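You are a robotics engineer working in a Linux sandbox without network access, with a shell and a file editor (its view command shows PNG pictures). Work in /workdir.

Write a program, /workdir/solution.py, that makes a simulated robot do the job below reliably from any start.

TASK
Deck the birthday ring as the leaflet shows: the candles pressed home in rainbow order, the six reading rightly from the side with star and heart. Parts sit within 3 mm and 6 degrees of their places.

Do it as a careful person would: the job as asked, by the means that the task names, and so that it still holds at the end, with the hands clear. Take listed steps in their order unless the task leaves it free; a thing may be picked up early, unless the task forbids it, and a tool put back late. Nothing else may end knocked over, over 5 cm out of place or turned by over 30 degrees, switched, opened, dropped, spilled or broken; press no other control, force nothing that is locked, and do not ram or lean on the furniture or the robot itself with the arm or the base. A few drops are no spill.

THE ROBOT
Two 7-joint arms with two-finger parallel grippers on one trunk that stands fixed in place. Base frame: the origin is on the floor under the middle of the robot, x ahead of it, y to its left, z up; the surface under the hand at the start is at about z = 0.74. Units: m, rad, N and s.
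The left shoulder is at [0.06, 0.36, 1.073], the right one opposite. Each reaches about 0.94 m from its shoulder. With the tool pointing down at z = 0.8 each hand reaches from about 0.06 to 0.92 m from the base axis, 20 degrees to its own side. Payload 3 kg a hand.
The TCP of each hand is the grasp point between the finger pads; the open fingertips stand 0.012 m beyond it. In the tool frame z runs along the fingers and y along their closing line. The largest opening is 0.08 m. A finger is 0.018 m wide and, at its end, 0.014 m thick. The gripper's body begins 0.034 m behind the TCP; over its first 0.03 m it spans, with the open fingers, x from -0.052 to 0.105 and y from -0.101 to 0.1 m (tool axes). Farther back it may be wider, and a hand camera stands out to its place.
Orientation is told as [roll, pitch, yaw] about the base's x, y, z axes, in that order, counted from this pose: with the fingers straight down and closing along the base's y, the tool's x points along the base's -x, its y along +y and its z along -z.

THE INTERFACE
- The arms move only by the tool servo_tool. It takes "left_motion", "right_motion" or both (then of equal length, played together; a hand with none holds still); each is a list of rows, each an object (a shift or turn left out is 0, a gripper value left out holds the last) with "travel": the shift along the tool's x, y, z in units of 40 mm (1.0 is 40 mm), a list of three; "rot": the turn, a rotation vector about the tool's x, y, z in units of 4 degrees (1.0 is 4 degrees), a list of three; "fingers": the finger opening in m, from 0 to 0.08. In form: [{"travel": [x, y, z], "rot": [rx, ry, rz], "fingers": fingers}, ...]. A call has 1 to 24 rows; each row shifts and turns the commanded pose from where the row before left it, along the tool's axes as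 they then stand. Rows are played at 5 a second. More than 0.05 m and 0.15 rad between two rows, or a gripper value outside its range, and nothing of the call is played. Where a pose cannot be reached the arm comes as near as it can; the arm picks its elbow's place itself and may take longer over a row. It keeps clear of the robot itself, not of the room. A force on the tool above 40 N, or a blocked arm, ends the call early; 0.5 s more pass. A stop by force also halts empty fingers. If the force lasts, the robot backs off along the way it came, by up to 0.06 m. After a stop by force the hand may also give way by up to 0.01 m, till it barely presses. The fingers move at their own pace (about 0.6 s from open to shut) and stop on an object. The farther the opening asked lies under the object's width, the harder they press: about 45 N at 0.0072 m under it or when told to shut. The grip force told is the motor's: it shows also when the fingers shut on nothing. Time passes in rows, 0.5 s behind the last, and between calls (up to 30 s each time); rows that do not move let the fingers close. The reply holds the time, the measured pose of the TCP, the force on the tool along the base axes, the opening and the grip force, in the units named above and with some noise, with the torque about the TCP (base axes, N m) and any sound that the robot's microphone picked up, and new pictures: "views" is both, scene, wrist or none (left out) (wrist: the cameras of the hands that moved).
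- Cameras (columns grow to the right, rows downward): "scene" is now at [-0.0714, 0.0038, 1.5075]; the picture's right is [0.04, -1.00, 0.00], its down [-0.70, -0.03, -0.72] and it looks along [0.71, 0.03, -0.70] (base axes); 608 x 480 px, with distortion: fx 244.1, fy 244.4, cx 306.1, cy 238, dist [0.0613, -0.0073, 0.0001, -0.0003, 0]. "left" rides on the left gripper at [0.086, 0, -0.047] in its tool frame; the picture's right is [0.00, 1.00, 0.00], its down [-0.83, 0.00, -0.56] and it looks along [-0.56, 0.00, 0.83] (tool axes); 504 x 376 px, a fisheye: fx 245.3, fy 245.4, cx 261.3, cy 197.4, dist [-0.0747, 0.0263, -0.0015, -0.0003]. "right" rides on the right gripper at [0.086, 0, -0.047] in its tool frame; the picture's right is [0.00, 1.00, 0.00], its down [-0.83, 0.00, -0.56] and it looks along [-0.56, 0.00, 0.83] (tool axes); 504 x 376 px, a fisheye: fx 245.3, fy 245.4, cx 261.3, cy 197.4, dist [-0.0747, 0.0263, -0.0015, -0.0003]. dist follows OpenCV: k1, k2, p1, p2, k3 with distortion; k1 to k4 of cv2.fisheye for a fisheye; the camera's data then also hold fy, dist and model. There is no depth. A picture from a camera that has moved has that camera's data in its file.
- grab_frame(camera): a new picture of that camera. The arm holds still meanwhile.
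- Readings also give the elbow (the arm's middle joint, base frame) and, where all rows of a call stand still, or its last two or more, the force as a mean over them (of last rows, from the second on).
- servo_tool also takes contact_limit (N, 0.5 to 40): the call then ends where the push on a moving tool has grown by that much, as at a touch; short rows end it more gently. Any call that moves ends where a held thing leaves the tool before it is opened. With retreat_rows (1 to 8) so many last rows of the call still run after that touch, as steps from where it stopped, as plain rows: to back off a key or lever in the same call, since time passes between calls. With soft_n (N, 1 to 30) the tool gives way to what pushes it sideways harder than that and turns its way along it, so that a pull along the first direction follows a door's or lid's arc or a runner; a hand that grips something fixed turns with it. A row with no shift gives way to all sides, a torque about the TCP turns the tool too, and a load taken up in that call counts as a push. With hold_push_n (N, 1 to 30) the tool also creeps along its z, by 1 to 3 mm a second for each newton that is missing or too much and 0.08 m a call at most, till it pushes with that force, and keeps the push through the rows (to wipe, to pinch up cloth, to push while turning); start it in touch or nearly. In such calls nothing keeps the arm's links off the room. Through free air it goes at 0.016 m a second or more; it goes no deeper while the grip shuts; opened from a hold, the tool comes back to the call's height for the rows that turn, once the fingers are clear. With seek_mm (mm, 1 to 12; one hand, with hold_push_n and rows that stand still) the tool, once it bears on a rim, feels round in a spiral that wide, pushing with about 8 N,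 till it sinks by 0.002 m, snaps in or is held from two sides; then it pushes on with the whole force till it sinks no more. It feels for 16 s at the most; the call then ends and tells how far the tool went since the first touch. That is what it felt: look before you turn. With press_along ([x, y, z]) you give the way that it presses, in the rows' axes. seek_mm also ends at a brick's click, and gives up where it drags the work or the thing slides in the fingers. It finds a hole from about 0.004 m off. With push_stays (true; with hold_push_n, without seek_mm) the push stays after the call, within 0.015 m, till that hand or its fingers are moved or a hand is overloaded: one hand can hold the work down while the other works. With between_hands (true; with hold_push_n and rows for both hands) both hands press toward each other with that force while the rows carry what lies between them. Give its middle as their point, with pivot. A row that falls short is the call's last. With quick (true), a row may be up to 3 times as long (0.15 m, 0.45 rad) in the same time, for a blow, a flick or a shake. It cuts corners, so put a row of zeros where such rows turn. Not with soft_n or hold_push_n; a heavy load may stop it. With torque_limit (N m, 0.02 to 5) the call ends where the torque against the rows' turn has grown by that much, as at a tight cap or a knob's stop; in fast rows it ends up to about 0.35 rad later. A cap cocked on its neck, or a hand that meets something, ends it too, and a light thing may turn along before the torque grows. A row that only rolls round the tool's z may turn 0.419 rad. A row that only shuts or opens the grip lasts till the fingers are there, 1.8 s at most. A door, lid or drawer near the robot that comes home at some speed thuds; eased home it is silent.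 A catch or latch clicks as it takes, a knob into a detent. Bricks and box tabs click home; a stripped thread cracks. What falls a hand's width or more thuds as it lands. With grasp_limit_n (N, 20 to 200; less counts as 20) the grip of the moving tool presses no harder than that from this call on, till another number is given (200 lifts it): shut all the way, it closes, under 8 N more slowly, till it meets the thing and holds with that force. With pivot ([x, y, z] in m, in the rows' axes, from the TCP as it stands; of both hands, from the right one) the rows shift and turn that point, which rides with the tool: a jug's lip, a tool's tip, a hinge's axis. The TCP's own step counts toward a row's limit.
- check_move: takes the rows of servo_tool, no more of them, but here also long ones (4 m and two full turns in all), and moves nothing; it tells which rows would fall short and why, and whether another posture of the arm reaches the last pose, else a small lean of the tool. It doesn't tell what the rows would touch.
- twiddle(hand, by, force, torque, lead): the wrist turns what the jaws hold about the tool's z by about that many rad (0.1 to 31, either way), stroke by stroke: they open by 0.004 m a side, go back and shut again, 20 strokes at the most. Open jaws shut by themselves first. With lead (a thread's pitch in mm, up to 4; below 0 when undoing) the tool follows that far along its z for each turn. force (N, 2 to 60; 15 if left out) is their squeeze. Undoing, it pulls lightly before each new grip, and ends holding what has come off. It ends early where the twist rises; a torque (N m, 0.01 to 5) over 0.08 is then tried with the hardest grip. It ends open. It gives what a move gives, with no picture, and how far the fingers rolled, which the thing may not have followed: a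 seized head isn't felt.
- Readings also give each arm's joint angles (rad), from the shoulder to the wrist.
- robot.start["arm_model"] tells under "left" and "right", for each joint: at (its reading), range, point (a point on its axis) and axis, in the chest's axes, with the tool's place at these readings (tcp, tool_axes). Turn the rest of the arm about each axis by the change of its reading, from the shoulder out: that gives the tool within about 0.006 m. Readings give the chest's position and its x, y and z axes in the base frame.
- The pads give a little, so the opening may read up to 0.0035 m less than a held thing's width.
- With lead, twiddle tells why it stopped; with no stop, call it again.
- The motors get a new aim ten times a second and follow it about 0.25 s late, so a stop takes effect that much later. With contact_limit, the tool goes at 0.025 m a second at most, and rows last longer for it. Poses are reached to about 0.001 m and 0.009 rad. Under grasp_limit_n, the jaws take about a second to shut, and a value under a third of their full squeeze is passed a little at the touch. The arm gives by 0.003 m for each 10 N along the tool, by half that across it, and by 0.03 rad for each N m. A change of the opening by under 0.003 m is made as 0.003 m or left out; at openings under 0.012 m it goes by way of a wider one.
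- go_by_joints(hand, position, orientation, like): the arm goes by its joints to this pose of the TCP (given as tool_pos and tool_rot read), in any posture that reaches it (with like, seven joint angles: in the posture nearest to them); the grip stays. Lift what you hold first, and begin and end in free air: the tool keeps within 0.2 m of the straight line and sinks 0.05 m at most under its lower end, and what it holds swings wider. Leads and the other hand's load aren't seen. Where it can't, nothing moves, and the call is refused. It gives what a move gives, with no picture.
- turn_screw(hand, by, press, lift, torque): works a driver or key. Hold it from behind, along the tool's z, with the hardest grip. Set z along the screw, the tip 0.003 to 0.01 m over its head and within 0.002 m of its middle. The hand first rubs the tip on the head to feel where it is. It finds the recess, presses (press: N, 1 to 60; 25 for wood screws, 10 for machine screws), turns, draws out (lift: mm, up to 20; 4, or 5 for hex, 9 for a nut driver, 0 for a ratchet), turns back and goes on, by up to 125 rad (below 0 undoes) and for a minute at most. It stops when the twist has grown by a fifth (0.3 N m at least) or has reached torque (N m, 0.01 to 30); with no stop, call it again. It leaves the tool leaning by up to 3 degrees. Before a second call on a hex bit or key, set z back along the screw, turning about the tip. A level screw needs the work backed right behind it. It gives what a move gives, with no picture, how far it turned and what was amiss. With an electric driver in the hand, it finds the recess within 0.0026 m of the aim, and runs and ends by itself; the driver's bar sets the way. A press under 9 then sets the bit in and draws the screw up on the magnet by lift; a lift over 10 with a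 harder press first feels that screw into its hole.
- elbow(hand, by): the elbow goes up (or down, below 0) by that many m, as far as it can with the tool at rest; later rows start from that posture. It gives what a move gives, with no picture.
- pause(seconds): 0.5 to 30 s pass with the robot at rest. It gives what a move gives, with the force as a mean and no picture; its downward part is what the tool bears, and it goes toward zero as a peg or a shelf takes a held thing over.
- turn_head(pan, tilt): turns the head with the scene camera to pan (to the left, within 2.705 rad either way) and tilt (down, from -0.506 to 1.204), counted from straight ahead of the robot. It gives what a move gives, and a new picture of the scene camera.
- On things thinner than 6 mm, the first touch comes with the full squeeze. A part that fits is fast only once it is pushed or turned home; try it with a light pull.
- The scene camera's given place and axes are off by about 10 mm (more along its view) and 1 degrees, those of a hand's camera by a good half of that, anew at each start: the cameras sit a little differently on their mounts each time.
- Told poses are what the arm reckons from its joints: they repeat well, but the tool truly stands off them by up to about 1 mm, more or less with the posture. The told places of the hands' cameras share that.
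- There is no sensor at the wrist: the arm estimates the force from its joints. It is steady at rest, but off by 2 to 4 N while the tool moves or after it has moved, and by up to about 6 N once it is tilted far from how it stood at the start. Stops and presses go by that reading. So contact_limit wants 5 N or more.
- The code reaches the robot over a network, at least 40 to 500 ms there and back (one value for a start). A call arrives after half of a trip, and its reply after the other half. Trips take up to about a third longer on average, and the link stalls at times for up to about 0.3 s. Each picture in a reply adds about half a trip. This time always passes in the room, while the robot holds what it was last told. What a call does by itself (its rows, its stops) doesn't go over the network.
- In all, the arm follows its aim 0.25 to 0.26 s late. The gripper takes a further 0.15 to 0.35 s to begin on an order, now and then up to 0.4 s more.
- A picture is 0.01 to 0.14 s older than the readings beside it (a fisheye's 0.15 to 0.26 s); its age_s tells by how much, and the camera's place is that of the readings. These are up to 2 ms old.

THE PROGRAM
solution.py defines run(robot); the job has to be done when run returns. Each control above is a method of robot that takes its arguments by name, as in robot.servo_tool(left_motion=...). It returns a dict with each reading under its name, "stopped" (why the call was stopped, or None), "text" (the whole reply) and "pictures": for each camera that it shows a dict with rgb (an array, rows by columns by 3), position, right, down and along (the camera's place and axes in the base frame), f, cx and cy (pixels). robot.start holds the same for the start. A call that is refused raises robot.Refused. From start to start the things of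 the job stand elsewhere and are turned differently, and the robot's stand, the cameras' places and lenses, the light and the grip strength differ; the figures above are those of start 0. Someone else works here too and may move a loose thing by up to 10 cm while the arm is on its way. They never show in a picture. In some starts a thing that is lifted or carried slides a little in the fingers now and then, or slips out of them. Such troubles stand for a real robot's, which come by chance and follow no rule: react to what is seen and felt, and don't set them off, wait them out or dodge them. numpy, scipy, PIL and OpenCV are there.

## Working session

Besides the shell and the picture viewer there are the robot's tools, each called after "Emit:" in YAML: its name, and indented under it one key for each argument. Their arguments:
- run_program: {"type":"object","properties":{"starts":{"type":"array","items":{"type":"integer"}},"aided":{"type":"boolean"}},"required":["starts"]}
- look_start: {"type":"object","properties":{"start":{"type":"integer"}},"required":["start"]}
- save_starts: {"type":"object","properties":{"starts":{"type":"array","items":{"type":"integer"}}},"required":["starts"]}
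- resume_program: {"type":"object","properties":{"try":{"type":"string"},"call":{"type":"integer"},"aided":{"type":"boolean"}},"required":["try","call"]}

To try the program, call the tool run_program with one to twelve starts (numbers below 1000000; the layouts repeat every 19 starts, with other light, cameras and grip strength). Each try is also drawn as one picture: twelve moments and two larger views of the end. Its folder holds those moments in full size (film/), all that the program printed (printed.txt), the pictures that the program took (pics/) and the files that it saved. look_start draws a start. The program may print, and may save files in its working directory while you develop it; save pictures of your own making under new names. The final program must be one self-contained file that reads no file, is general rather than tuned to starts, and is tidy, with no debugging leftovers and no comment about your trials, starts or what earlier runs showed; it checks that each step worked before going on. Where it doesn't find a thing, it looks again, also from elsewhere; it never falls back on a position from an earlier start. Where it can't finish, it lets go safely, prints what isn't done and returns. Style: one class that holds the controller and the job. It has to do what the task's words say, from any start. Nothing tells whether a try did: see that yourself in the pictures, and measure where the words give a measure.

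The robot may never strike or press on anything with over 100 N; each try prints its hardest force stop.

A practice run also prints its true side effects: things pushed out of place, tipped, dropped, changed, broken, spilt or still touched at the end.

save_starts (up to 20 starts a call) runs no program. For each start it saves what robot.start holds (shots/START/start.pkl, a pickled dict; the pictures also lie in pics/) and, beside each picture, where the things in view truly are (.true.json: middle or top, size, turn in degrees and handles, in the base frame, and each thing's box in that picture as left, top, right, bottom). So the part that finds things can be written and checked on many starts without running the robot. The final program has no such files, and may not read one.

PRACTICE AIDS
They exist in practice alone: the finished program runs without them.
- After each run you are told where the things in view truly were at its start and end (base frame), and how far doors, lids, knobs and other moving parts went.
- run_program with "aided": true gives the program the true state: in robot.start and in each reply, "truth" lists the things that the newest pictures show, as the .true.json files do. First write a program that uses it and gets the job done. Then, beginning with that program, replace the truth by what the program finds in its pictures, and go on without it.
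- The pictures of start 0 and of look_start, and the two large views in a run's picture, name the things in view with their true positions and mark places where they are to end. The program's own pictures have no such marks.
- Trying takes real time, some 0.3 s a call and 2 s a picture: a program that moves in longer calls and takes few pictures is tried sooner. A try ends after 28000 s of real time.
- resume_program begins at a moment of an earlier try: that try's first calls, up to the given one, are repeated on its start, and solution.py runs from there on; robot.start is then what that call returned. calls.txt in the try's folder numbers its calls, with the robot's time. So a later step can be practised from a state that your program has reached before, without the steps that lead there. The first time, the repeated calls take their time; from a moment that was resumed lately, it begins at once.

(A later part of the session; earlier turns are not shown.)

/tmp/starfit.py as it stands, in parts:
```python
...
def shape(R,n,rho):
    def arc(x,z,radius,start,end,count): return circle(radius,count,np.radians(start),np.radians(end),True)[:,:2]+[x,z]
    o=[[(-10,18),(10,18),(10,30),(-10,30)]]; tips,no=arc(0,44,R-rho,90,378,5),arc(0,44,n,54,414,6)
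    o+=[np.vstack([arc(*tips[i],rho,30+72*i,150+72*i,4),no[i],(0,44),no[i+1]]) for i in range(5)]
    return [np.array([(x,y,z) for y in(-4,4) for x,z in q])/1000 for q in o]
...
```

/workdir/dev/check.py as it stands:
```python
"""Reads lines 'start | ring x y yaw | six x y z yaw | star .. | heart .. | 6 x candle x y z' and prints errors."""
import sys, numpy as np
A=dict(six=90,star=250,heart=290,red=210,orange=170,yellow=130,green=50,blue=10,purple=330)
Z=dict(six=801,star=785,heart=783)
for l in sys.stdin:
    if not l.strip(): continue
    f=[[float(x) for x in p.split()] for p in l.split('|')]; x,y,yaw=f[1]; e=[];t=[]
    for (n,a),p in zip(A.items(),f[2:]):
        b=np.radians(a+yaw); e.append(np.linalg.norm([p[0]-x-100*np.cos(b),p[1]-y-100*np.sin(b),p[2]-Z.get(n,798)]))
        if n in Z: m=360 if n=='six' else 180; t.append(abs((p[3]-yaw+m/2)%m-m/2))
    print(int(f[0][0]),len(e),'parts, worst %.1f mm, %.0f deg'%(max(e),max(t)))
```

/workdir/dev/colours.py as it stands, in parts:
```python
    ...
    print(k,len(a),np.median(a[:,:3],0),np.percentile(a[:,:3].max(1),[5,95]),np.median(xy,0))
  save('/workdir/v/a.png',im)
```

Emit:
run_program:
  starts: [5000,5001,5002,5003,5004,5005,5006,5007,5008,5009]

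```text
start 5000: the program ran to its end; ended at 394 s after 216 calls; force stops 0; side effects: none; picture: runs/039_start5000/film.png
truly, at the start (base frame, m): birthday ring middle [0.551, -0.005, 0.753], turned 92.0 degrees; number six middle [0.547, 0.25, 0.801], turned -24.0 degrees; wooden star middle [0.527, 0.204, 0.785], turned -24.0 degrees; wooden heart middle [0.566, 0.296, 0.783], turned -24.0 degrees; birthday candle middle [0.636, -0.327, 0.797], turned -111.0 degrees; birthday candle middle [0.561, -0.351, 0.797], turned -111.0 degrees; birthday candle middle [0.598, -0.258, 0.797], turned -111.0 degrees; birthday candle middle [0.617, -0.373, 0.797], turned -111.0 degrees; birthday candle middle [0.58, -0.305, 0.797], turned -111.0 degrees; birthday candle middle [0.654, -0.28, 0.797], turned -111.0 degrees; figure holder middle [0.547, 0.25, 0.753], turned -114.0 degrees; candle block middle [0.608, -0.316, 0.754], turned -111.0 degrees; leaflet middle [0.859, -0.056, 0.873], turned -87.0 degrees
truly, at the end (base frame, m): birthday ring middle [0.551, -0.005, 0.753], turned 92.0 degrees; number six middle [0.451, -0.008, 0.801], turned 92.0 degrees; wooden star middle [0.646, -0.036, 0.785], turned -88.0 degrees; wooden heart middle [0.644, 0.033, 0.783], turned -88.0 degrees; birthday candle middle [0.604, -0.089, 0.798], turned -34.0 degrees; birthday candle middle [0.538, -0.104, 0.798], turned -80.0 degrees; birthday candle middle [0.477, -0.072, 0.798], turned -64.0 degrees; birthday candle middle [0.472, 0.057, 0.798], turned -109.0 degrees; birthday candle middle [0.53, 0.093, 0.798], turned -125.0 degrees; birthday candle middle [0.598, 0.084, 0.798], turned -94.0 degrees; card game middle [0.34, 0.85, 0.749],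 turned 4.0 degrees
The ring is decked.

start 5001: the program ran to its end; ended at 433 s after 255 calls; force stops 0; side effects: none; picture: runs/039_start5001/film.png
truly, at the start (base frame, m): birthday ring middle [0.739, -0.052, 0.753], turned -169.0 degrees; number six middle [0.8, 0.221, 0.801], turned -17.0 degrees; wooden star middle [0.786, 0.173, 0.785], turned -17.0 degrees; wooden heart middle [0.815, 0.269, 0.783], turned -17.0 degrees; birthday candle middle [0.777, -0.357, 0.797], turned -110.0 degrees; birthday candle middle [0.703, -0.383, 0.797], turned -110.0 degrees; birthday candle middle [0.737, -0.289, 0.797], turned -110.0 degrees; birthday candle middle [0.759, -0.404, 0.797], turned -110.0 degrees; birthday candle middle [0.72, -0.336, 0.797], turned -110.0 degrees; birthday candle middle [0.794, -0.31, 0.797], turned -110.0 degrees; card game middle [0.49, 0.8, 0.749], turned 4.0 degrees; raisin box middle [0.63, 0.82, 0.749], turned -10.0 degrees; candle block middle [0.748, -0.346, 0.754], turned -110.0 degrees; yellow mailer right inner wall middle [0.5, 0.928, 0.741], turned to 0.0 degrees (shut 90.0, open 0.0)
truly, at the end (base frame, m): birthday ring middle [0.739, -0.052, 0.753], turned -168.0 degrees; number six middle [0.759, -0.15, 0.801], turned -168.0 degrees; wooden star middle [0.753, 0.047, 0.785], turned 12.0 degrees; wooden heart middle [0.686, 0.033, 0.783], turned 12.0 degrees; birthday candle middle [0.813, 0.015, 0.798], turned -99.0 degrees; birthday candle middle [0.839, -0.049, 0.798], turned -99.0 degrees; birthday candle middle [0.817, -0.114, 0.798], turned -83.0 degrees; birthday candle middle [0.691, -0.14, 0.798], turned -98.0 degrees; birthday candle middle [0.646, -0.088, 0.798],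 turned -99.0 degrees; birthday candle middle [0.644, -0.02, 0.798], turned -84.0 degrees; card game middle [0.49, 0.8, 0.749], turned 4.0 degrees
truly, parts that move: yellow mailer right inner wall turns from 90 (shut) to 0 (open) degrees: 0 at the start, 0 to 0 on the way, 0 at the end
The ring is decked.

start 5002: the program ran to its end; ended at 483 s after 246 calls; force stops 0; side effects: none; picture: runs/039_start5002/film.png
truly, at the start (base frame, m): birthday ring middle [0.674, 0.067, 0.753], turned 93.0 degrees; number six middle [0.67, 0.334, 0.801], turned 18.0 degrees; wooden star middle [0.685, 0.286, 0.785], turned 18.0 degrees; wooden heart middle [0.654, 0.382, 0.783], turned 18.0 degrees; birthday candle middle [0.642, -0.191, 0.797], turned -107.0 degrees; birthday candle middle [0.57, -0.221, 0.797], turned -107.0 degrees; birthday candle middle [0.599, -0.125, 0.797], turned -107.0 degrees; birthday candle middle [0.627, -0.239, 0.797], turned -107.0 degrees; birthday candle middle [0.584, -0.173, 0.797], turned -107.0 degrees; birthday candle middle [0.656, -0.143, 0.797], turned -107.0 degrees; figure holder middle [0.67, 0.334, 0.753], turned -72.0 degrees; candle block middle [0.613, -0.182, 0.754], turned -107.0 degrees
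truly, at the end (base frame, m): birthday ring middle [0.674, 0.067, 0.753], turned 94.0 degrees; number six middle [0.574, 0.061, 0.801], turned 93.0 degrees; wooden star middle [0.77, 0.038, 0.785], turned -86.0 degrees; wooden heart middle [0.766, 0.106, 0.783], turned -87.0 degrees; birthday candle middle [0.729, -0.017, 0.798], turned -43.0 degrees; birthday candle middle [0.663, -0.033, 0.798], turned -88.0 degrees; birthday candle middle [0.602, -0.002, 0.798], turned -71.0 degrees; birthday candle middle [0.594, 0.126, 0.798], turned -117.0 degrees; birthday candle middle [0.651, 0.164, 0.798], turned -72.0 degrees; birthday candle middle [0.719, 0.156, 0.798], turned -102.0 degrees
The ring is decked.

start 5003: the program ran to its end; ended at 386 s after 229 calls; force stops 0; side effects: none; picture: runs/039_start5003/film.png
truly, at the start (base frame, m): birthday ring middle [0.637, -0.118, 0.753], turned 90.0 degrees; number six middle [0.556, 0.172, 0.801], turned 2.0 degrees; wooden star middle [0.558, 0.122, 0.785], turned 2.0 degrees; wooden heart middle [0.555, 0.222, 0.783], turned 2.0 degrees; birthday candle middle [0.577, -0.359, 0.797], turned -62.0 degrees; birthday candle middle [0.547, -0.431, 0.797], turned -62.0 degrees; birthday candle middle [0.501, -0.342, 0.797], turned -62.0 degrees; birthday candle middle [0.6, -0.403, 0.797], turned -62.0 degrees; birthday candle middle [0.524, -0.387, 0.797], turned -62.0 degrees; birthday candle middle [0.554, -0.315, 0.797], turned -62.0 degrees; figure holder middle [0.556, 0.172, 0.753], turned -88.0 degrees; candle block middle [0.551, -0.373, 0.754], turned -62.0 degrees; leaflet middle [0.911, 0.024, 0.873], turned -94.0 degrees
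truly, at the end (base frame, m): birthday ring middle [0.637, -0.117, 0.753], turned 89.0 degrees; number six middle [0.537, -0.116, 0.801], turned 89.0 degrees; wooden star middle [0.731, -0.153, 0.785], turned 89.0 degrees; wooden heart middle [0.731, -0.084, 0.783], turned 89.0 degrees; birthday candle middle [0.686, -0.205, 0.798], turned 11.0 degrees; birthday candle middle [0.619, -0.216, 0.798], turned -17.0 degrees; birthday candle middle [0.56, -0.181, 0.798], turned 15.0 degrees; birthday candle middle [0.561, -0.052, 0.798], turned -32.0 degrees; birthday candle middle [0.621, -0.019, 0.798], turned -46.0 degrees; birthday candle middle [0.688, -0.031, 0.798], turned -46.0 degrees; card game middle [0.34, 0.8, 0.749], turned 4.0 degrees; candle block middle [0.551, -0.373, 0.754], turned -62.0 degrees; raisin box middle [0.48, 0.82, 0.749], turned -10.0 degrees
The ring is decked.

start 5004: the program ran to its end; ended at 438 s after 223 calls; force stops 0; side effects: none; picture: runs/039_start5004/film.png
truly, at the start (base frame, m): birthday ring middle [0.706, -0.043, 0.753], turned -74.0 degrees; number six middle [0.822, 0.25, 0.801], turned 10.0 degrees; wooden star middle [0.83, 0.201, 0.785], turned 10.0 degrees; wooden heart middle [0.813, 0.3, 0.783], turned 10.0 degrees; birthday candle middle [0.844, -0.333, 0.797], turned -78.0 degrees; birthday candle middle [0.796, -0.395, 0.797], turned -78.0 degrees; birthday candle middle [0.775, -0.297, 0.797], turned -78.0 degrees; birthday candle middle [0.855, -0.382, 0.797], turned -78.0 degrees; birthday candle middle [0.786, -0.346, 0.797], turned -78.0 degrees; birthday candle middle [0.834, -0.285, 0.797], turned -78.0 degrees; figure holder middle [0.822, 0.25, 0.753], turned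 -80.0 degrees
truly, at the end (base frame, m): birthday ring middle [0.705, -0.043, 0.753], turned -74.0 degrees; number six middle [0.802, -0.016, 0.801], turned -74.0 degrees; wooden star middle [0.605, -0.035, 0.785], turned -75.0 degrees; wooden heart middle [0.624, -0.101, 0.783], turned -74.0 degrees; birthday candle middle [0.634, 0.027, 0.798], turned -63.0 degrees; birthday candle middle [0.695, 0.057, 0.798], turned -78.0 degrees; birthday candle middle [0.762, 0.04, 0.798], turned -31.0 degrees; birthday candle middle [0.797, -0.084, 0.798], turned -76.0 degrees; birthday candle middle [0.749, -0.133, 0.798], turned 29.0 degrees; birthday candle middle [0.681, -0.14, 0.798], turned -16.0 degrees; card game middle [0.49, 0.85, 0.749], turned 4.0 degrees
The ring is decked.

start 5005: the program ran to its end; ended at 405 s after 235 calls; force stops 0; side effects: none; picture: runs/039_start5005/film.png
truly, at the start (base frame, m): birthday ring middle [0.642, 0.122, 0.753], turned -175.0 degrees; number six middle [0.866, 0.405, 0.801], turned 32.0 degrees; wooden star middle [0.892, 0.363, 0.785], turned 32.0 degrees; wooden heart middle [0.839, 0.448, 0.783], turned 32.0 degrees; birthday candle middle [0.775, -0.123, 0.797], turned -83.0 degrees; birthday candle middle [0.722, -0.18, 0.797], turned -83.0 degrees; birthday candle middle [0.71, -0.08, 0.797], turned -83.0 degrees; birthday candle middle [0.781, -0.173, 0.797], turned -83.0 degrees; birthday candle middle [0.716, -0.13, 0.797], turned -83.0 degrees; birthday candle middle [0.77, -0.073, 0.797], turned -83.0 degrees; candle block middle [0.746, -0.126, 0.754], turned -83.0 degrees; card game middle [0.44, 1.0, 0.749], turned 4.0 degrees
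truly, at the end (base frame, m): birthday ring middle [0.642, 0.122, 0.753], turned -175.0 degrees; number six middle [0.651, 0.022, 0.801], turned -175.0 degrees; wooden star middle [0.667, 0.218, 0.785], turned 5.0 degrees; wooden heart middle [0.599, 0.212, 0.783], turned 5.0 degrees; birthday candle middle [0.723, 0.179, 0.798], turned -108.0 degrees; birthday candle middle [0.741, 0.113, 0.798], turned -109.0 degrees; birthday candle middle [0.713, 0.051, 0.798], turned -50.0 degrees; birthday candle middle [0.585, 0.04, 0.798], turned -108.0 degrees; birthday candle middle [0.545, 0.096, 0.798], turned -63.0 degrees; birthday candle middle [0.551, 0.164, 0.798], turned -63.0 degrees
The ring is decked.

start 5006: the program ran to its end; ended at 409 s after 229 calls; force stops 0; side effects: none; picture: runs/039_start5006/film.png
truly, at the start (base frame, m): birthday ring middle [0.602, 0.073, 0.753], turned -87.0 degrees; number six middle [0.514, 0.326, 0.801], turned -17.0 degrees; wooden star middle [0.5, 0.278, 0.785], turned -17.0 degrees; wooden heart middle [0.528, 0.374, 0.783], turned -17.0 degrees; birthday candle middle [0.551, -0.208, 0.797], turned -121.0 degrees; birthday candle middle [0.473, -0.22, 0.797], turned -121.0 degrees; birthday candle middle [0.525, -0.135, 0.797], turned -121.0 degrees; birthday candle middle [0.525, -0.251, 0.797], turned -121.0 degrees; birthday candle middle [0.499, -0.177, 0.797], turned -121.0 degrees; birthday candle middle [0.577, -0.166, 0.797], turned -121.0 degrees; candle block middle [0.525, -0.193, 0.754], turned -121.0 degrees; figure holder middle [0.514, 0.326, 0.753], turned -107.0 degrees
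truly, at the end (base frame, m): birthday ring middle [0.602, 0.072, 0.753], turned -87.0 degrees; number six middle [0.701, 0.077, 0.801], turned -87.0 degrees; wooden star middle [0.506, 0.102, 0.785], turned -87.0 degrees; wooden heart middle [0.51, 0.034, 0.783], turned -87.0 degrees; birthday candle middle [0.548, 0.157, 0.798], turned -104.0 degrees; birthday candle middle [0.614, 0.172, 0.798], turned -119.0 degrees; birthday candle middle [0.675, 0.14, 0.798], turned -147.0 degrees; birthday candle middle [0.681, 0.012, 0.798], turned -27.0 degrees; birthday candle middle [0.624, -0.025, 0.798], turned -89.0 degrees; birthday candle middle [0.556, -0.016, 0.798], turned -102.0 degrees; figure holder middle [0.514, 0.326, 0.753], turned -107.0 degrees
The ring is decked.

start 5007: the program ran to its end; ended at 405 s after 225 calls; force stops 0; side effects: none; picture: runs/039_start5007/film.png
truly, at the start (base frame, m): birthday ring middle [0.636, -0.024, 0.753], turned -21.0 degrees; number six middle [0.592, 0.248, 0.801], turned 8.0 degrees; wooden star middle [0.6, 0.198, 0.785], turned 8.0 degrees; wooden heart middle [0.585, 0.297, 0.783], turned 8.0 degrees; birthday candle middle [0.725, -0.315, 0.797], turned -109.0 degrees; birthday candle middle [0.652, -0.342, 0.797], turned -109.0 degrees; birthday candle middle [0.685, -0.248, 0.797], turned -109.0 degrees; birthday candle middle [0.708, -0.362, 0.797], turned -109.0 degrees; birthday candle middle [0.668, -0.295, 0.797], turned -109.0 degrees; birthday candle middle [0.741, -0.268, 0.797], turned -109.0 degrees; candle block middle [0.697, -0.305, 0.754], turned -109.0 degrees; figure holder middle [0.592, 0.248, 0.753], turned -82.0 degrees
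truly, at the end (base frame, m): birthday ring middle [0.636, -0.024, 0.753], turned -21.0 degrees; number six middle [0.672, 0.069, 0.801], turned -21.0 degrees; wooden star middle [0.57, -0.099, 0.785], turned -21.0 degrees; wooden heart middle [0.634, -0.124, 0.783], turned -21.0 degrees; birthday candle middle [0.537, -0.039, 0.798], turned -86.0 degrees; birthday candle middle [0.55, 0.028, 0.798], turned -86.0 degrees; birthday candle middle [0.604, 0.071, 0.798], turned -115.0 degrees; birthday candle middle [0.723, 0.024, 0.798], turned -40.0 degrees; birthday candle middle [0.734, -0.043, 0.798], turned 5.0 degrees; birthday candle middle [0.698, -0.102, 0.798], turned -40.0 degrees; card game middle [0.39, 0.85, 0.749], turned 4.0 degrees
The ring is decked.

start 5008: the program ran to its end; ended at 430 s after 232 calls; force stops 0; side effects: none; picture: runs/039_start5008/film.png
truly, at the start (base frame, m): birthday ring middle [0.635, 0.073, 0.753], turned 89.0 degrees; number six middle [0.609, 0.376, 0.801], turned 12.0 degrees; wooden star middle [0.619, 0.327, 0.785], turned 12.0 degrees; wooden heart middle [0.598, 0.425, 0.783], turned 12.0 degrees; birthday candle middle [0.623, -0.203, 0.797], turned -72.0 degrees; birthday candle middle [0.581, -0.269, 0.797], turned -72.0 degrees; birthday candle middle [0.55, -0.173, 0.797], turned -72.0 degrees; birthday candle middle [0.638, -0.25, 0.797], turned -72.0 degrees; birthday candle middle [0.566, -0.221, 0.797], turned -72.0 degrees; birthday candle middle [0.607, -0.155, 0.797], turned -72.0 degrees; candle block middle [0.594, -0.212, 0.754], turned -72.0 degrees; figure holder middle [0.609, 0.376, 0.753], turned -78.0 degrees; leaflet middle [0.907, 0.044, 0.873], turned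 -81.0 degrees
truly, at the end (base frame, m): birthday ring middle [0.634, 0.073, 0.753], turned 89.0 degrees; number six middle [0.534, 0.075, 0.801], turned 89.0 degrees; wooden star middle [0.728, 0.038, 0.785], turned -91.0 degrees; wooden heart middle [0.729, 0.106, 0.783], turned -91.0 degrees; birthday candle middle [0.683, -0.014, 0.798], turned -13.0 degrees; birthday candle middle [0.616, -0.025, 0.798], turned -57.0 degrees; birthday candle middle [0.557, 0.01, 0.798], turned -43.0 degrees; birthday candle middle [0.559, 0.139, 0.798], turned -43.0 degrees; birthday candle middle [0.619, 0.172, 0.798], turned -58.0 degrees; birthday candle middle [0.686, 0.159, 0.798], turned -88.0 degrees; figure holder middle [0.609, 0.376, 0.753], turned -78.0 degrees
The ring is decked.

start 5009: the program ran to its end; ended at 382 s after 228 calls; force stops 0; side effects: none; picture: runs/039_start5009/film.png
truly, at the start (base frame, m): birthday ring middle [0.579, -0.106, 0.753], turned 169.0 degrees; number six middle [0.624, 0.153, 0.801], turned -36.0 degrees; wooden star middle [0.595, 0.113, 0.785], turned -36.0 degrees; wooden heart middle [0.654, 0.194, 0.783], turned -36.0 degrees; birthday candle middle [0.736, -0.358, 0.797], turned -97.0 degrees; birthday candle middle [0.67, -0.4, 0.797], turned -97.0 degrees; birthday candle middle [0.683, -0.3, 0.797], turned -97.0 degrees; birthday candle middle [0.73, -0.407, 0.797], turned -97.0 degrees; birthday candle middle [0.677, -0.35, 0.797], turned -97.0 degrees; birthday candle middle [0.742, -0.308, 0.797], turned -97.0 degrees; candle block middle [0.706, -0.354, 0.754], turned -97.0 degrees; figure holder middle [0.624, 0.153, 0.753], turned -126.0 degrees
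truly, at the end (base frame, m): birthday ring middle [0.579, -0.107, 0.753], turned 169.0 degrees; number six middle [0.56, -0.205, 0.801], turned 169.0 degrees; wooden star middle [0.63, -0.021, 0.785], turned -10.0 degrees; wooden heart middle [0.562, -0.008, 0.783], turned -10.0 degrees; birthday candle middle [0.673, -0.074, 0.798], turned 41.0 degrees; birthday candle middle [0.672, -0.142, 0.798], turned 12.0 degrees; birthday candle middle [0.627, -0.194, 0.798], turned -63.0 degrees; birthday candle middle [0.501, -0.17, 0.798], turned -123.0 degrees; birthday candle middle [0.479, -0.105, 0.798], turned -108.0 degrees; birthday candle middle [0.503, -0.041, 0.798], turned -123.0 degrees; card game middle [0.39, 0.8, 0.749], turned 4.0 degrees; raisin box middle [0.53, 0.82, 0.749], turned -10.0 degrees
The ring is decked.
```

```bash
cd /workdir; python3 dev/check.py <<'E'
5000|551 -5 92|451 -8 801 92|646 -36 785 -88|644 33 783 -88|604 -89 798|538 -104 798|477 -72 798|472 57 798|530 93 798|598 84 798
5001|739 -52 -168|759 -150 801 -168|753 47 785 12|686 33 783 12|813 15 798|839 -49 798|817 -114 798|691 -140 798|646 -88 798|644 -20 798
5002|674 67 94|574 61 801 93|770 38 785 -86|766 106 783 -87|729 -17 798|663 -33 798|602 -2 798|594 126 798|651 164 798|719 156 798
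5003|637 -117 89|537 -116 801 89|731 -153 785 89|731 -84 783 89|686 -205 798|619 -216 798|560 -181 798|561 -52 798|621 -19 798|688 -31 798
5004|705 -43 -74|802 -16 801 -74|605 -35 785 -75|624 -101 783 -74|634 27 798|695 57 798|762 40 798|797 -84 798|749 -133 798|681 -140 798
5005|642 122 -175|651 22 801 -175|667 218 785 5|599 212 783 5|723 179 798|741 113 798|713 51 798|585 40 798|545 96 798|551 164 798
5006|602 72 -87|701 77 801 -87|506 102 785 -87|510 34 783 -87|548 157 798|614 172 798|675 140 798|681 12 798|624 -25 798|556 -16 798
5007|636 -24 -21|672 69 801 -21|570 -99 785 -21|634 -124 783 -21|537 -39 798|550 28 798|604 71 798|723 24 798|734 -43 798|698 -102 798
5008|634 73 89|534 75 801 89|728 38 785 -91|729 106 783 -91|683 -14 798|616 -25 798|557 10 798|559 139 798|619 172 798|686 159 798
5009|579 -107 169|560 -205 801 169|630 -21 785 -10|562 -8 783 -10|673 -74 798|672 -142 798|627 -194 798|501 -170 798|479 -105 798|503 -41 798
E
ls runs/039_start5001; for d in runs/039_*; do echo $d $(cat $d/printed.txt) $(grep -c . $d/calls.txt) $(ls $d/pics | grep -c png); done
```

```text
5000 9 parts, worst 0.9 mm, 0 deg
5001 9 parts, worst 1.5 mm, 0 deg
5002 9 parts, worst 1.8 mm, 1 deg
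5003 9 parts, worst 1.4 mm, 0 deg
5004 9 parts, worst 1.1 mm, 1 deg
5005 9 parts, worst 1.1 mm, 0 deg
5006 9 parts, worst 1.3 mm, 0 deg
5007 9 parts, worst 1.0 mm, 0 deg
5008 9 parts, worst 1.1 mm, 0 deg
5009 9 parts, worst 1.4 mm, 1 deg
calls.txt
film
film.png
pics
printed.txt
solution.py
runs/039_start5000 The ring is decked. 216 75
runs/039_start5001 The ring is decked. 255 82
runs/039_start5002 The ring is decked. 246 80
runs/039_start5003 The ring is decked. 229 75
runs/039_start5004 The ring is decked. 223 75
runs/039_start5005 The ring is decked. 235 75
runs/039_start5006 The ring is decked. 229 78
runs/039_start5007 The ring is decked. 225 75
runs/039_start5008 The ring is decked. 232 75
runs/039_start5009 The ring is decked. 228 75
```

View /workdir/runs/039_start5002/film.png

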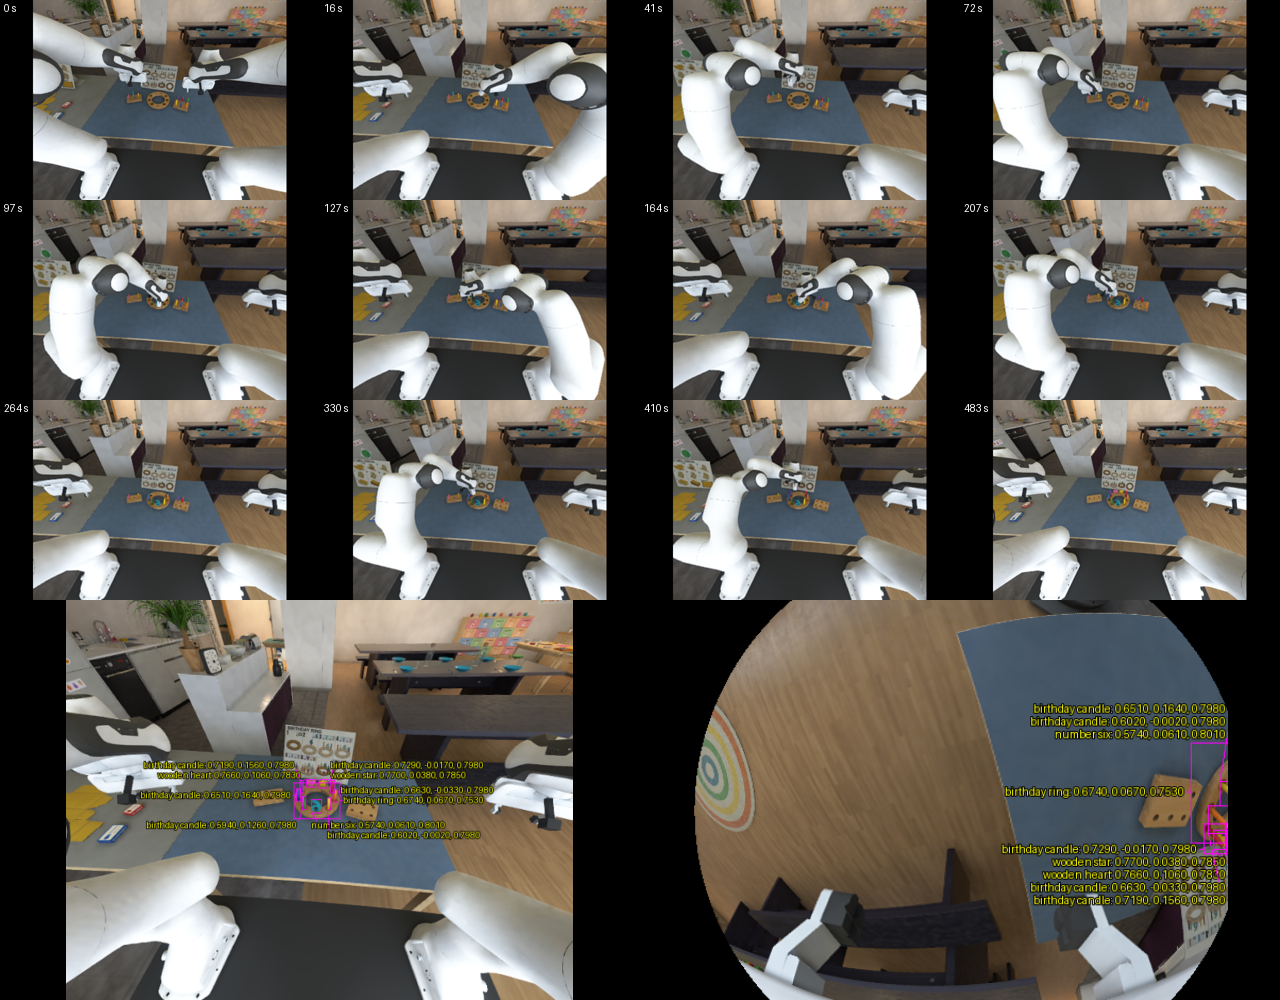

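```bash
cd /workdir; for s in 5000 5001 5002 5006; do echo $s; ls runs/039_start$s/pics | grep png | sed 's/.png//; s/_left/l/; s/_right/r/; s/_scene/s/' | tr '\n' ' '; echo; done; cat dev/show.py
```

```text
5000
000l 000r 000s 004s 007r 010r 012r 015r 017r 020r 024l 027l 030l 032l 035l 037l 042r 047r 051r 054r 057r 063r 065r 068r 073r 076r 079r 082r 088r 091r 094r 098r 100r 104r 112r 114r 120r 124r 126r 129r 136r 139r 142r 145r 148r 151r 158r 160r 164r 167r 169r 172r 179r 182r 185r 188r 190r 194r 201r 205l 208l 212l 214l 217l 222l 224l 226l 230l 234l 236l 239l 247l 250l 252l 254l 
5001
000l 000r 000s 003s 005r 008r 011r 013r 016r 018r 022l 025l 028l 030l 033l 035l 038l 042l 045l 048l 052l 058l 061l 067r 072r 076r 080r 083r 090r 092r 094r 098r 102r 104r 107r 116r 118r 123r 126r 128r 132r 139r 141r 147r 150r 152r 156r 167r 169r 174r 177r 179r 183r 189r 192r 196r 199r 202r 205r 217r 219r 223r 227r 229r 232r 239r 242l 247l 250l 252l 255l 264l 266l 268l 273l 276l 278l 281l 288l 291l 293l 295l 
5002
000l 000r 000s 004s 007r 009r 012r 015r 017r 020r 024l 027l 030l 032l 035l 037l 040l 047l 051l 054l 057l 063l 065l 069r 074r 078r 080r 084r 091r 094r 098r 102r 104r 108r 114r 118l 122l 126l 128l 131l 143l 146r 150r 153r 155r 159r 166r 170l 174l 178l 183r 186r 189l 193l 196l 198l 201l 209l 213r 216r 219r 221r 225r 232r 236l 240l 243l 245l 249l 257l 259l 262l 265l 268l 270l 274l 280l 282l 284l 286l 
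5006
000l 000r 000s 004s 007r 009r 012r 015r 017r 020r 024l 026l 029l 032l 034l 037l 039l 043l 047l 050l 053l 060l 066l 068l 072r 076r 079r 082r 086r 094r 098l 103l 106l 109l 112l 122l 126r 130r 134r 136r 140r 145r 149l 154l 157l 159l 162l 169l 173r 176r 179r 182r 185r 190r 194l 199l 202l 204l 207l 214l 216l 220l 223l 225l 228l 231l 235l 240l 242l 244l 248l 251l 253l 256l 261l 263l 265l 267l 
"""show.py try n1 n2 ...: hand pictures with the believed poses, and the truth near the hand."""
exec(open('/workdir/dev/lib.py').read())
L=pickle.load(open(f'runs/{sys.argv[1]}/log.pkl','rb')); ims=[]
for n in map(int,sys.argv[2:]):
    e=L[n]; v=make_view(e['reply']['pictures'][e['hand']],np.zeros(6) if e['mount'] is None else e['mount'])
    ims.append(v.rgb)
    d=RingDecker(SimpleNamespace(start=e['reply'])); d.hand=e['hand']
    print(n,'t%.0f'%e['reply']['clock'],[(t['name'][-6:],t['centre'],t['yaw'],t['tilt']) for t in e['reply'].get('truth',[]) if np.linalg.norm(np.array(t['centre'])-d.tool[:3,3])<0.17 and (t['name'][-6:]!='candle' or t['tilt']>3)])
save('v/a.png',grid(ims,min(3,len(ims))))
```

Emit:
run_program:
  starts: [5010,5011,5012,5013,5014,5015,5016,5017,5018]

```text
start 5010: the program ran to its end; ended at 428 s after 227 calls; force stops 0; side effects: none; picture: runs/040_start5010/film.png
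truly, at the start (base frame, m): birthday ring middle [0.65, 0.002, 0.753], turned -97.0 degrees; number six middle [0.718, 0.332, 0.801], turned -40.0 degrees; wooden star middle [0.686, 0.293, 0.785], turned -40.0 degrees; wooden heart middle [0.75, 0.371, 0.783], turned -40.0 degrees; birthday candle middle [0.67, -0.262, 0.797], turned -84.0 degrees; birthday candle middle [0.616, -0.318, 0.797], turned -84.0 degrees; birthday candle middle [0.606, -0.219, 0.797], turned -84.0 degrees; birthday candle middle [0.676, -0.312, 0.797], turned -84.0 degrees; birthday candle middle [0.611, -0.268, 0.797], turned -84.0 degrees; birthday candle middle [0.665, -0.212, 0.797], turned -84.0 degrees; candle block middle [0.641, -0.265, 0.754], turned -84.0 degrees; figure holder middle [0.718, 0.332, 0.753], turned -130.0 degrees
truly, at the end (base frame, m): birthday ring middle [0.65, 0.002, 0.753], turned -97.0 degrees; number six middle [0.75, -0.01, 0.801], turned -97.0 degrees; wooden star middle [0.56, 0.047, 0.785], turned -97.0 degrees; wooden heart middle [0.553, -0.022, 0.783], turned -97.0 degrees; birthday candle middle [0.61, 0.094, 0.798], turned -91.0 degrees; birthday candle middle [0.679, 0.098, 0.798], turned -74.0 degrees; birthday candle middle [0.734, 0.057, 0.798], turned -151.0 degrees; birthday candle middle [0.719, -0.071, 0.798], turned 45.0 degrees; birthday candle middle [0.656, -0.098, 0.798], turned -76.0 degrees; birthday candle middle [0.59, -0.079, 0.798], turned -91.0 degrees
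The ring is decked.

start 5011: the program ran to its end; ended at 424 s after 219 calls; force stops 0; side effects: none; picture: runs/040_start5011/film.png
truly, at the start (base frame, m): birthday ring middle [0.648, 0.018, 0.753], turned 159.0 degrees; number six middle [0.797, 0.318, 0.801], turned 35.0 degrees; wooden star middle [0.826, 0.277, 0.785], turned 35.0 degrees; wooden heart middle [0.769, 0.359, 0.783], turned 35.0 degrees; birthday candle middle [0.733, -0.266, 0.797], turned -96.0 degrees; birthday candle middle [0.668, -0.31, 0.797], turned -96.0 degrees; birthday candle middle [0.678, -0.21, 0.797], turned -96.0 degrees; birthday candle middle [0.728, -0.316, 0.797], turned -96.0 degrees; birthday candle middle [0.673, -0.26, 0.797], turned -96.0 degrees; birthday candle middle [0.738, -0.216, 0.797], turned -96.0 degrees; figure holder middle [0.797, 0.318, 0.753], turned -55.0 degrees
truly, at the end (base frame, m): birthday ring middle [0.648, 0.018, 0.753], turned 159.0 degrees; number six middle [0.611, -0.075, 0.801], turned 159.0 degrees; wooden star middle [0.715, 0.093, 0.785], turned -21.0 degrees; wooden heart middle [0.651, 0.118, 0.783], turned -21.0 degrees; birthday candle middle [0.747, 0.033, 0.798], turned -73.0 degrees; birthday candle middle [0.733, -0.034, 0.798], turned 1.0 degrees; birthday candle middle [0.68, -0.077, 0.798], turned -72.0 degrees; birthday candle middle [0.56, -0.03, 0.798], turned -132.0 degrees; birthday candle middle [0.55, 0.038, 0.798], turned -87.0 degrees; birthday candle middle [0.586, 0.096, 0.798], turned -117.0 degrees
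The ring is decked.

start 5012: the program ran to its end; ended at 453 s after 224 calls; force stops 0; side effects: none; picture: runs/040_start5012/film.png
truly, at the start (base frame, m): birthday ring middle [0.643, 0.002, 0.753], turned -162.0 degrees; number six middle [0.726, 0.337, 0.801], turned -12.0 degrees; wooden star middle [0.715, 0.288, 0.785], turned -12.0 degrees; wooden heart middle [0.737, 0.386, 0.783], turned -12.0 degrees; birthday candle middle [0.773, -0.256, 0.797], turned -68.0 degrees; birthday candle middle [0.736, -0.325, 0.797], turned -68.0 degrees; birthday candle middle [0.698, -0.233, 0.797], turned -68.0 degrees; birthday candle middle [0.792, -0.302, 0.797], turned -68.0 degrees; birthday candle middle [0.717, -0.279, 0.797], turned -68.0 degrees; birthday candle middle [0.754, -0.21, 0.797], turned -68.0 degrees; figure holder middle [0.726, 0.337, 0.753], turned -102.0 degrees; candle block middle [0.745, -0.268, 0.754], turned -68.0 degrees; leaflet middle [0.946, 0.079, 0.873], turned -96.0 degrees
truly, at the end (base frame, m): birthday ring middle [0.643, 0.002, 0.753], turned -162.0 degrees; number six middle [0.674, -0.093, 0.801], turned -162.0 degrees; wooden star middle [0.645, 0.102, 0.785], turned 18.0 degrees; wooden heart middle [0.581, 0.08, 0.783], turned 18.0 degrees; birthday candle middle [0.709, 0.077, 0.798], turned -63.0 degrees; birthday candle middle [0.742, 0.016, 0.798], turned -33.0 degrees; birthday candle middle [0.728, -0.051, 0.798], turned 41.0 degrees; birthday candle middle [0.606, -0.091, 0.798], turned -19.0 degrees; birthday candle middle [0.555, -0.045, 0.798], turned -34.0 degrees; birthday candle middle [0.545, 0.022, 0.798], turned -19.0 degrees
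The ring is decked.

start 5013: the program ran to its end; ended at 455 s after 222 calls; force stops 0; side effects: none; picture: runs/040_start5013/film.png
truly, at the start (base frame, m): birthday ring middle [0.673, 0.076, 0.753], turned -167.0 degrees; number six middle [0.6, 0.364, 0.801], turned -28.0 degrees; wooden star middle [0.577, 0.32, 0.785], turned -28.0 degrees; wooden heart middle [0.624, 0.408, 0.783], turned -28.0 degrees; birthday candle middle [0.787, -0.204, 0.797], turned -119.0 degrees; birthday candle middle [0.71, -0.219, 0.797], turned -119.0 degrees; birthday candle middle [0.758, -0.131, 0.797], turned -119.0 degrees; birthday candle middle [0.762, -0.248, 0.797], turned -119.0 degrees; birthday candle middle [0.734, -0.175, 0.797], turned -119.0 degrees; birthday candle middle [0.811, -0.16, 0.797], turned -119.0 degrees; figure holder middle [0.601, 0.364, 0.753], turned -118.0 degrees; candle block middle [0.76, -0.189, 0.754], turned -119.0 degrees
truly, at the end (base frame, m): birthday ring middle [0.673, 0.076, 0.753], turned -167.0 degrees; number six middle [0.695, -0.022, 0.801], turned -168.0 degrees; wooden star middle [0.685, 0.176, 0.785], turned 13.0 degrees; wooden heart middle [0.619, 0.16, 0.783], turned 13.0 degrees; birthday candle middle [0.746, 0.144, 0.798], turned -107.0 degrees; birthday candle middle [0.773, 0.081, 0.798], turned -107.0 degrees; birthday candle middle [0.753, 0.015, 0.798], turned -77.0 degrees; birthday candle middle [0.627, -0.013, 0.798], turned -107.0 degrees; birthday candle middle [0.581, 0.037, 0.798], turned -122.0 degrees; birthday candle middle [0.577, 0.106, 0.798], turned -92.0 degrees; figure holder middle [0.6, 0.362, 0.753], turned -118.0 degrees
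The ring is decked.

start 5014: the program ran to its end; ended at 480 s after 230 calls; force stops 0; side effects: none; picture: runs/040_start5014/film.png
truly, at the start (base frame, m): birthday ring middle [0.601, -0.065, 0.753], turned -106.0 degrees; number six middle [0.678, 0.225, 0.801], turned -29.0 degrees; wooden star middle [0.654, 0.182, 0.785], turned -29.0 degrees; wooden heart middle [0.703, 0.269, 0.783], turned -29.0 degrees; birthday candle middle [0.66, -0.394, 0.797], turned -116.0 degrees; birthday candle middle [0.584, -0.412, 0.797], turned -116.0 degrees; birthday candle middle [0.628, -0.323, 0.797], turned -116.0 degrees; birthday candle middle [0.638, -0.439, 0.797], turned -116.0 degrees; birthday candle middle [0.606, -0.368, 0.797], turned -116.0 degrees; birthday candle middle [0.682, -0.349, 0.797], turned -116.0 degrees; candle block middle [0.633, -0.381, 0.754], turned -116.0 degrees; figure holder middle [0.678, 0.225, 0.753], turned -119.0 degrees; leaflet middle [0.905, -0.005, 0.873], turned -93.0 degrees
truly, at the end (base frame, m): birthday ring middle [0.601, -0.066, 0.753], turned -106.0 degrees; number six middle [0.697, -0.093, 0.801], turned -106.0 degrees; wooden star middle [0.52, -0.007, 0.785], turned -106.0 degrees; wooden heart middle [0.501, -0.073, 0.783], turned -106.0 degrees; birthday candle middle [0.577, 0.031, 0.798], turned -118.0 degrees; birthday candle middle [0.645, 0.024, 0.798], turned -118.0 degrees; birthday candle middle [0.692, -0.025, 0.798], turned 18.0 degrees; birthday candle middle [0.657, -0.149, 0.798], turned -43.0 degrees; birthday candle middle [0.591, -0.165, 0.798], turned -88.0 degrees; birthday candle middle [0.529, -0.135, 0.798], turned -102.0 degrees; card game middle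 [0.34, 0.8, 0.749], turned 4.0 degrees; raisin box middle [0.48, 0.82, 0.749], turned -10.0 degrees; candle block middle [0.633, -0.381, 0.754], turned -116.0 degrees
The ring is decked.

start 5015: the program ran to its end; ended at 445 s after 235 calls; force stops 0; side effects: none; picture: runs/040_start5015/film.png
truly, at the start (base frame, m): birthday ring middle [0.631, 0.065, 0.753], turned 124.0 degrees; number six middle [0.694, 0.362, 0.801], turned 23.0 degrees; wooden star middle [0.714, 0.316, 0.785], turned 23.0 degrees; wooden heart middle [0.674, 0.408, 0.783], turned 23.0 degrees; birthday candle middle [0.815, -0.204, 0.797], turned -87.0 degrees; birthday candle middle [0.758, -0.257, 0.797], turned -87.0 degrees; birthday candle middle [0.752, -0.157, 0.797], turned -87.0 degrees; birthday candle middle [0.818, -0.254, 0.797], turned -87.0 degrees; birthday candle middle [0.755, -0.207, 0.797], turned -87.0 degrees; birthday candle middle [0.812, -0.154, 0.797], turned -87.0 degrees; figure holder middle [0.694, 0.362, 0.753], turned -67.0 degrees; candle block middle [0.785, -0.205, 0.754], turned -87.0 degrees
truly, at the end (base frame, m): birthday ring middle [0.631, 0.065, 0.753], turned 124.0 degrees; number six middle [0.548, 0.01, 0.801], turned 124.0 degrees; wooden star middle [0.728, 0.09, 0.785], turned -57.0 degrees; wooden heart middle [0.69, 0.146, 0.783], turned -56.0 degrees; birthday candle middle [0.721, 0.021, 0.798], turned -5.0 degrees; birthday candle middle [0.671, -0.026, 0.798], turned -37.0 degrees; birthday candle middle [0.603, -0.031, 0.798], turned -114.0 degrees; birthday candle middle [0.532, 0.076, 0.798], turned -69.0 degrees; birthday candle middle [0.562, 0.138, 0.798], turned -114.0 degrees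; birthday candle middle [0.625, 0.165, 0.798], turned -129.0 degrees
The ring is decked.

start 5016: the program ran to its end; ended at 481 s after 267 calls; force stops 0; side effects: none; picture: runs/040_start5016/film.png
truly, at the start (base frame, m): birthday ring middle [0.744, 0.133, 0.753], turned -171.0 degrees; number six middle [0.791, 0.413, 0.801], turned -3.0 degrees; wooden star middle [0.788, 0.363, 0.785], turned -3.0 degrees; wooden heart middle [0.794, 0.463, 0.783], turned -3.0 degrees; birthday candle middle [0.734, -0.168, 0.797], turned -86.0 degrees; birthday candle middle [0.677, -0.221, 0.797], turned -86.0 degrees; birthday candle middle [0.671, -0.122, 0.797], turned -86.0 degrees; birthday candle middle [0.737, -0.218, 0.797], turned -86.0 degrees; birthday candle middle [0.674, -0.172, 0.797], turned -86.0 degrees; birthday candle middle [0.731, -0.118, 0.797], turned -86.0 degrees; card game middle [0.44, 1.0, 0.749], turned 4.0 degrees; candle block middle [0.704, -0.17, 0.754], turned -86.0 degrees; raisin box middle [0.58, 1.02, 0.749], turned -10.0 degrees
truly, at the end (base frame, m): birthday ring middle [0.743, 0.132, 0.753], turned -171.0 degrees; number six middle [0.759, 0.033, 0.801], turned -171.0 degrees; wooden star middle [0.762, 0.231, 0.785], turned 9.0 degrees; wooden heart middle [0.694, 0.22, 0.783], turned 9.0 degrees; birthday candle middle [0.821, 0.196, 0.798], turned -108.0 degrees; birthday candle middle [0.843, 0.131, 0.798], turned -47.0 degrees; birthday candle middle [0.819, 0.067, 0.798], turned -63.0 degrees; birthday candle middle [0.692, 0.046, 0.798], turned -108.0 degrees; birthday candle middle [0.649, 0.099, 0.798], turned -61.0 degrees; birthday candle middle [0.65, 0.168, 0.798],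 turned -60.0 degrees
The ring is decked.

start 5017: the program ran to its end; ended at 448 s after 249 calls; force stops 0; side effects: none; picture: runs/040_start5017/film.png
truly, at the start (base frame, m): birthday ring middle [0.739, 0.126, 0.753], turned -13.0 degrees; number six middle [0.737, 0.388, 0.801], turned -21.0 degrees; wooden star middle [0.719, 0.341, 0.785], turned -21.0 degrees; wooden heart middle [0.755, 0.434, 0.783], turned -21.0 degrees; birthday candle middle [0.727, -0.171, 0.797], turned -124.0 degrees; birthday candle middle [0.649, -0.178, 0.797], turned -124.0 degrees; birthday candle middle [0.705, -0.095, 0.797], turned -124.0 degrees; birthday candle middle [0.699, -0.212, 0.797], turned -124.0 degrees; birthday candle middle [0.677, -0.137, 0.797], turned -124.0 degrees; birthday candle middle [0.755, -0.129, 0.797], turned -124.0 degrees; candle block middle [0.702, -0.154, 0.754], turned -124.0 degrees; figure holder middle [0.737, 0.388, 0.753], turned -111.0 degrees
truly, at the end (base frame, m): birthday ring middle [0.737, 0.125, 0.753], turned -13.0 degrees; number six middle [0.76, 0.223, 0.801], turned -13.0 degrees; wooden star middle [0.683, 0.041, 0.785], turned -13.0 degrees; wooden heart middle [0.75, 0.026, 0.783], turned -12.0 degrees; birthday candle middle [0.642, 0.096, 0.798], turned -106.0 degrees; birthday candle middle [0.645, 0.164, 0.798], turned -107.0 degrees; birthday candle middle [0.692, 0.214, 0.798], turned -61.0 degrees; birthday candle middle [0.817, 0.186, 0.798], turned -92.0 degrees; birthday candle middle [0.837, 0.121, 0.798], turned -77.0 degrees; birthday candle middle [0.811, 0.057, 0.798], turned -138.0 degrees
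The ring is decked.

start 5018: the program ran to its end; ended at 590 s after 301 calls; force stops 0; side effects: none; picture: runs/040_start5018/film.png
truly, at the start (base frame, m): birthday ring middle [0.56, 0.1, 0.753], turned -98.0 degrees; number six middle [0.641, 0.389, 0.801], turned -26.0 degrees; wooden star middle [0.62, 0.344, 0.785], turned -26.0 degrees; wooden heart middle [0.663, 0.434, 0.783], turned -26.0 degrees; birthday candle middle [0.609, -0.171, 0.797], turned -72.0 degrees; birthday candle middle [0.567, -0.237, 0.797], turned -72.0 degrees; birthday candle middle [0.536, -0.142, 0.797], turned -72.0 degrees; birthday candle middle [0.624, -0.219, 0.797], turned -72.0 degrees; birthday candle middle [0.552, -0.19, 0.797], turned -72.0 degrees; birthday candle middle [0.593, -0.124, 0.797], turned -72.0 degrees; candle block middle [0.58, -0.18, 0.754], turned -72.0 degrees; figure holder middle [0.641, 0.389, 0.753], turned -116.0 degrees; leaflet middle [0.891, 0.125, 0.873], turned -85.0 degrees
truly, at the end (base frame, m): birthday ring middle [0.56, 0.101, 0.753], turned -98.0 degrees; number six middle [0.659, 0.087, 0.801], turned -98.0 degrees; wooden star middle [0.472, 0.148, 0.785], turned -98.0 degrees; wooden heart middle [0.462, 0.08, 0.783], turned -98.0 degrees; birthday candle middle [0.523, 0.194, 0.798], turned -50.0 degrees; birthday candle middle [0.591, 0.196, 0.798], turned -95.0 degrees; birthday candle middle [0.645, 0.154, 0.798], turned -124.0 degrees; birthday candle middle [0.627, 0.026, 0.798], turned -36.0 degrees; birthday candle middle [0.564, 0.001, 0.798], turned -80.0 degrees; birthday candle middle [0.499, 0.022, 0.798], turned -34.0 degrees; figure holder middle [0.641, 0.388, 0.753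], turned -116.0 degrees
The ring is decked.
```

```bash
cd /workdir; python3 dev/check.py <<'E'
5010|650 2 -97|750 -10 801 -97|560 47 785 -97|553 -22 783 -97|610 94 798|679 98 798|734 57 798|719 -71 798|656 -98 798|590 -79 798
5011|648 18 159|611 -75 801 159|715 93 785 -21|651 118 783 -21|747 33 798|733 -34 798|680 -77 798|560 -30 798|550 38 798|586 96 798
5012|643 2 -162|674 -93 801 -162|645 102 785 18|581 80 783 18|709 77 798|742 16 798|728 -51 798|606 -91 798|555 -45 798|545 22 798
5013|673 76 -167|695 -22 801 -168|685 176 785 13|619 160 783 13|746 144 798|773 81 798|753 15 798|627 -13 798|581 37 798|577 106 798
5014|601 -66 -106|697 -93 801 -106|520 -7 785 -106|501 -73 783 -106|577 31 798|645 24 798|692 -25 798|657 -149 798|591 -165 798|529 -135 798
5015|631 65 124|548 10 801 124|728 90 785 -57|690 146 783 -56|721 21 798|671 -26 798|603 -31 798|532 76 798|562 138 798|625 165 798
5016|743 132 -171|759 33 801 -171|762 231 785 9|694 220 783 9|821 196 798|843 131 798|819 67 798|692 46 798|649 99 798|650 168 798
5017|737 125 -13|760 223 801 -13|683 41 785 -13|750 26 783 -12|642 96 798|645 164 798|692 214 798|817 186 798|837 121 798|811 57 798
5018|560 101 -98|659 87 801 -98|472 148 785 -98|462 80 783 -98|523 194 798|591 196 798|645 154 798|627 26 798|564 1 798|499 22 798
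E
for d in runs/040_*; do echo $d $(grep -c . $d/calls.txt) $(ls $d/pics | grep -c png); done
for s in 5016 5017 5018; do echo $s; ls runs/040_start$s/pics | grep png | sed 's/.png//; s/_left/l/; s/_right/r/; s/_scene/s/' | tr '\n' ' '; echo; done
cat > dev/sheet.py <<'E'
"""sheet.py try first last: contact sheet of the program's pictures."""
import sys,glob,os,cv2,numpy as np
fs=[f for f in sorted(glob.glob(f'/workdir/runs/{sys.argv[1]}/pics/*.png')) if int(sys.argv[2])<=int(os.path.basename(f)[:3])<=int(sys.argv[3])]
W=int(sys.argv[4]) if len(sys.argv)>4 else 8; w=1600//W; h=w*3//4; ims=[]
for f in fs:
    im=cv2.imread(f); im=im[:, 60:-60] if im.shape[1]==504 else im
    im=cv2.resize(im,(w,w),interpolation=cv2.INTER_AREA); cv2.putText(im,os.path.basename(f)[:5],(2,14),0,0.5,(0,255,255),1); ims.append(im)
while len(ims)%W: ims.append(ims[0]*0)
cv2.imwrite('/workdir/v/a.png',np.vstack([np.hstack(ims[i:i+W]) for i in range(0,len(ims),W)]))
E
python3 dev/sheet.py 040_start5018 38 400 10
```

```text
5010 9 parts, worst 1.6 mm, 0 deg
5011 9 parts, worst 1.5 mm, 0 deg
5012 9 parts, worst 1.5 mm, 0 deg
5013 9 parts, worst 0.8 mm, 1 deg
5014 9 parts, worst 0.6 mm, 0 deg
5015 9 parts, worst 1.2 mm, 1 deg
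5016 9 parts, worst 1.1 mm, 0 deg
5017 9 parts, worst 1.2 mm, 1 deg
5018 9 parts, worst 0.7 mm, 0 deg
runs/040_start5010 227 75
runs/040_start5011 219 76
runs/040_start5012 224 75
runs/040_start5013 222 75
runs/040_start5014 230 77
runs/040_start5015 235 75
runs/040_start5016 267 80
runs/040_start5017 249 81
runs/040_start5018 301 94
5016
000l 000r 000s 003s 006r 008r 011r 013r 016r 018r 022l 025l 027l 030l 032l 035l 037l 041l 045l 049l 053l 059l 061l 067r 073r 076r 079r 082r 090r 094l 098l 102l 104l 108l 117l 119l 124l 127l 130l 133l 141l 145r 149r 153r 155r 158r 165r 169l 176l 179l 190r 192r 197l 202l 205l 207l 210l 221l 228r 231r 234r 236r 240r 247r 251l 255l 258l 260l 264l 272l 274l 276l 283l 286l 288l 291l 300l 302l 304l 306l 
5017
000l 000r 000s 004s 007r 010r 012r 015r 017r 020r 024l 027l 029l 032l 034l 037l 039l 043l 047l 049l 053l 059l 062l 066r 072r 075r 078r 081r 090r 095l 102l 105l 108l 111l 118l 121l 125l 129l 131l 134l 140l 142l 147l 150l 153l 156l 166l 170r 173r 176r 179r 182r 187r 190r 194r 198r 200r 203r 213r 215r 220r 223r 225r 228r 236r 239l 244l 247l 249l 252l 261l 263l 265l 270l 273l 275l 278l 282l 285l 287l 289l 
5018
000l 000r 000s 004s 007r 009r 012r 015r 017r 020r 024l 027l 030l 032l 035l 037l 040l 044l 048l 051l 054l 062l 064l 067l 070l 074r 079r 083r 085r 089r 097r 102l 106l 110l 122r 124r 128l 132l 136l 138l 141l 149l 153r 156r 160r 162r 165r 173r 177l 182l 185l 188l 191l 197l 200l 205l 208l 210l 214l 222l 225l 229l 232l 234l 238l 247l 249l 254l 257l 265l 269l 271l 273l 278l 281l 287l 290l 292l 294l 299l 302l 304l 307l 312l 315l 317l 321l 324l 326l 329l 336l 338l 340l 342l 
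```

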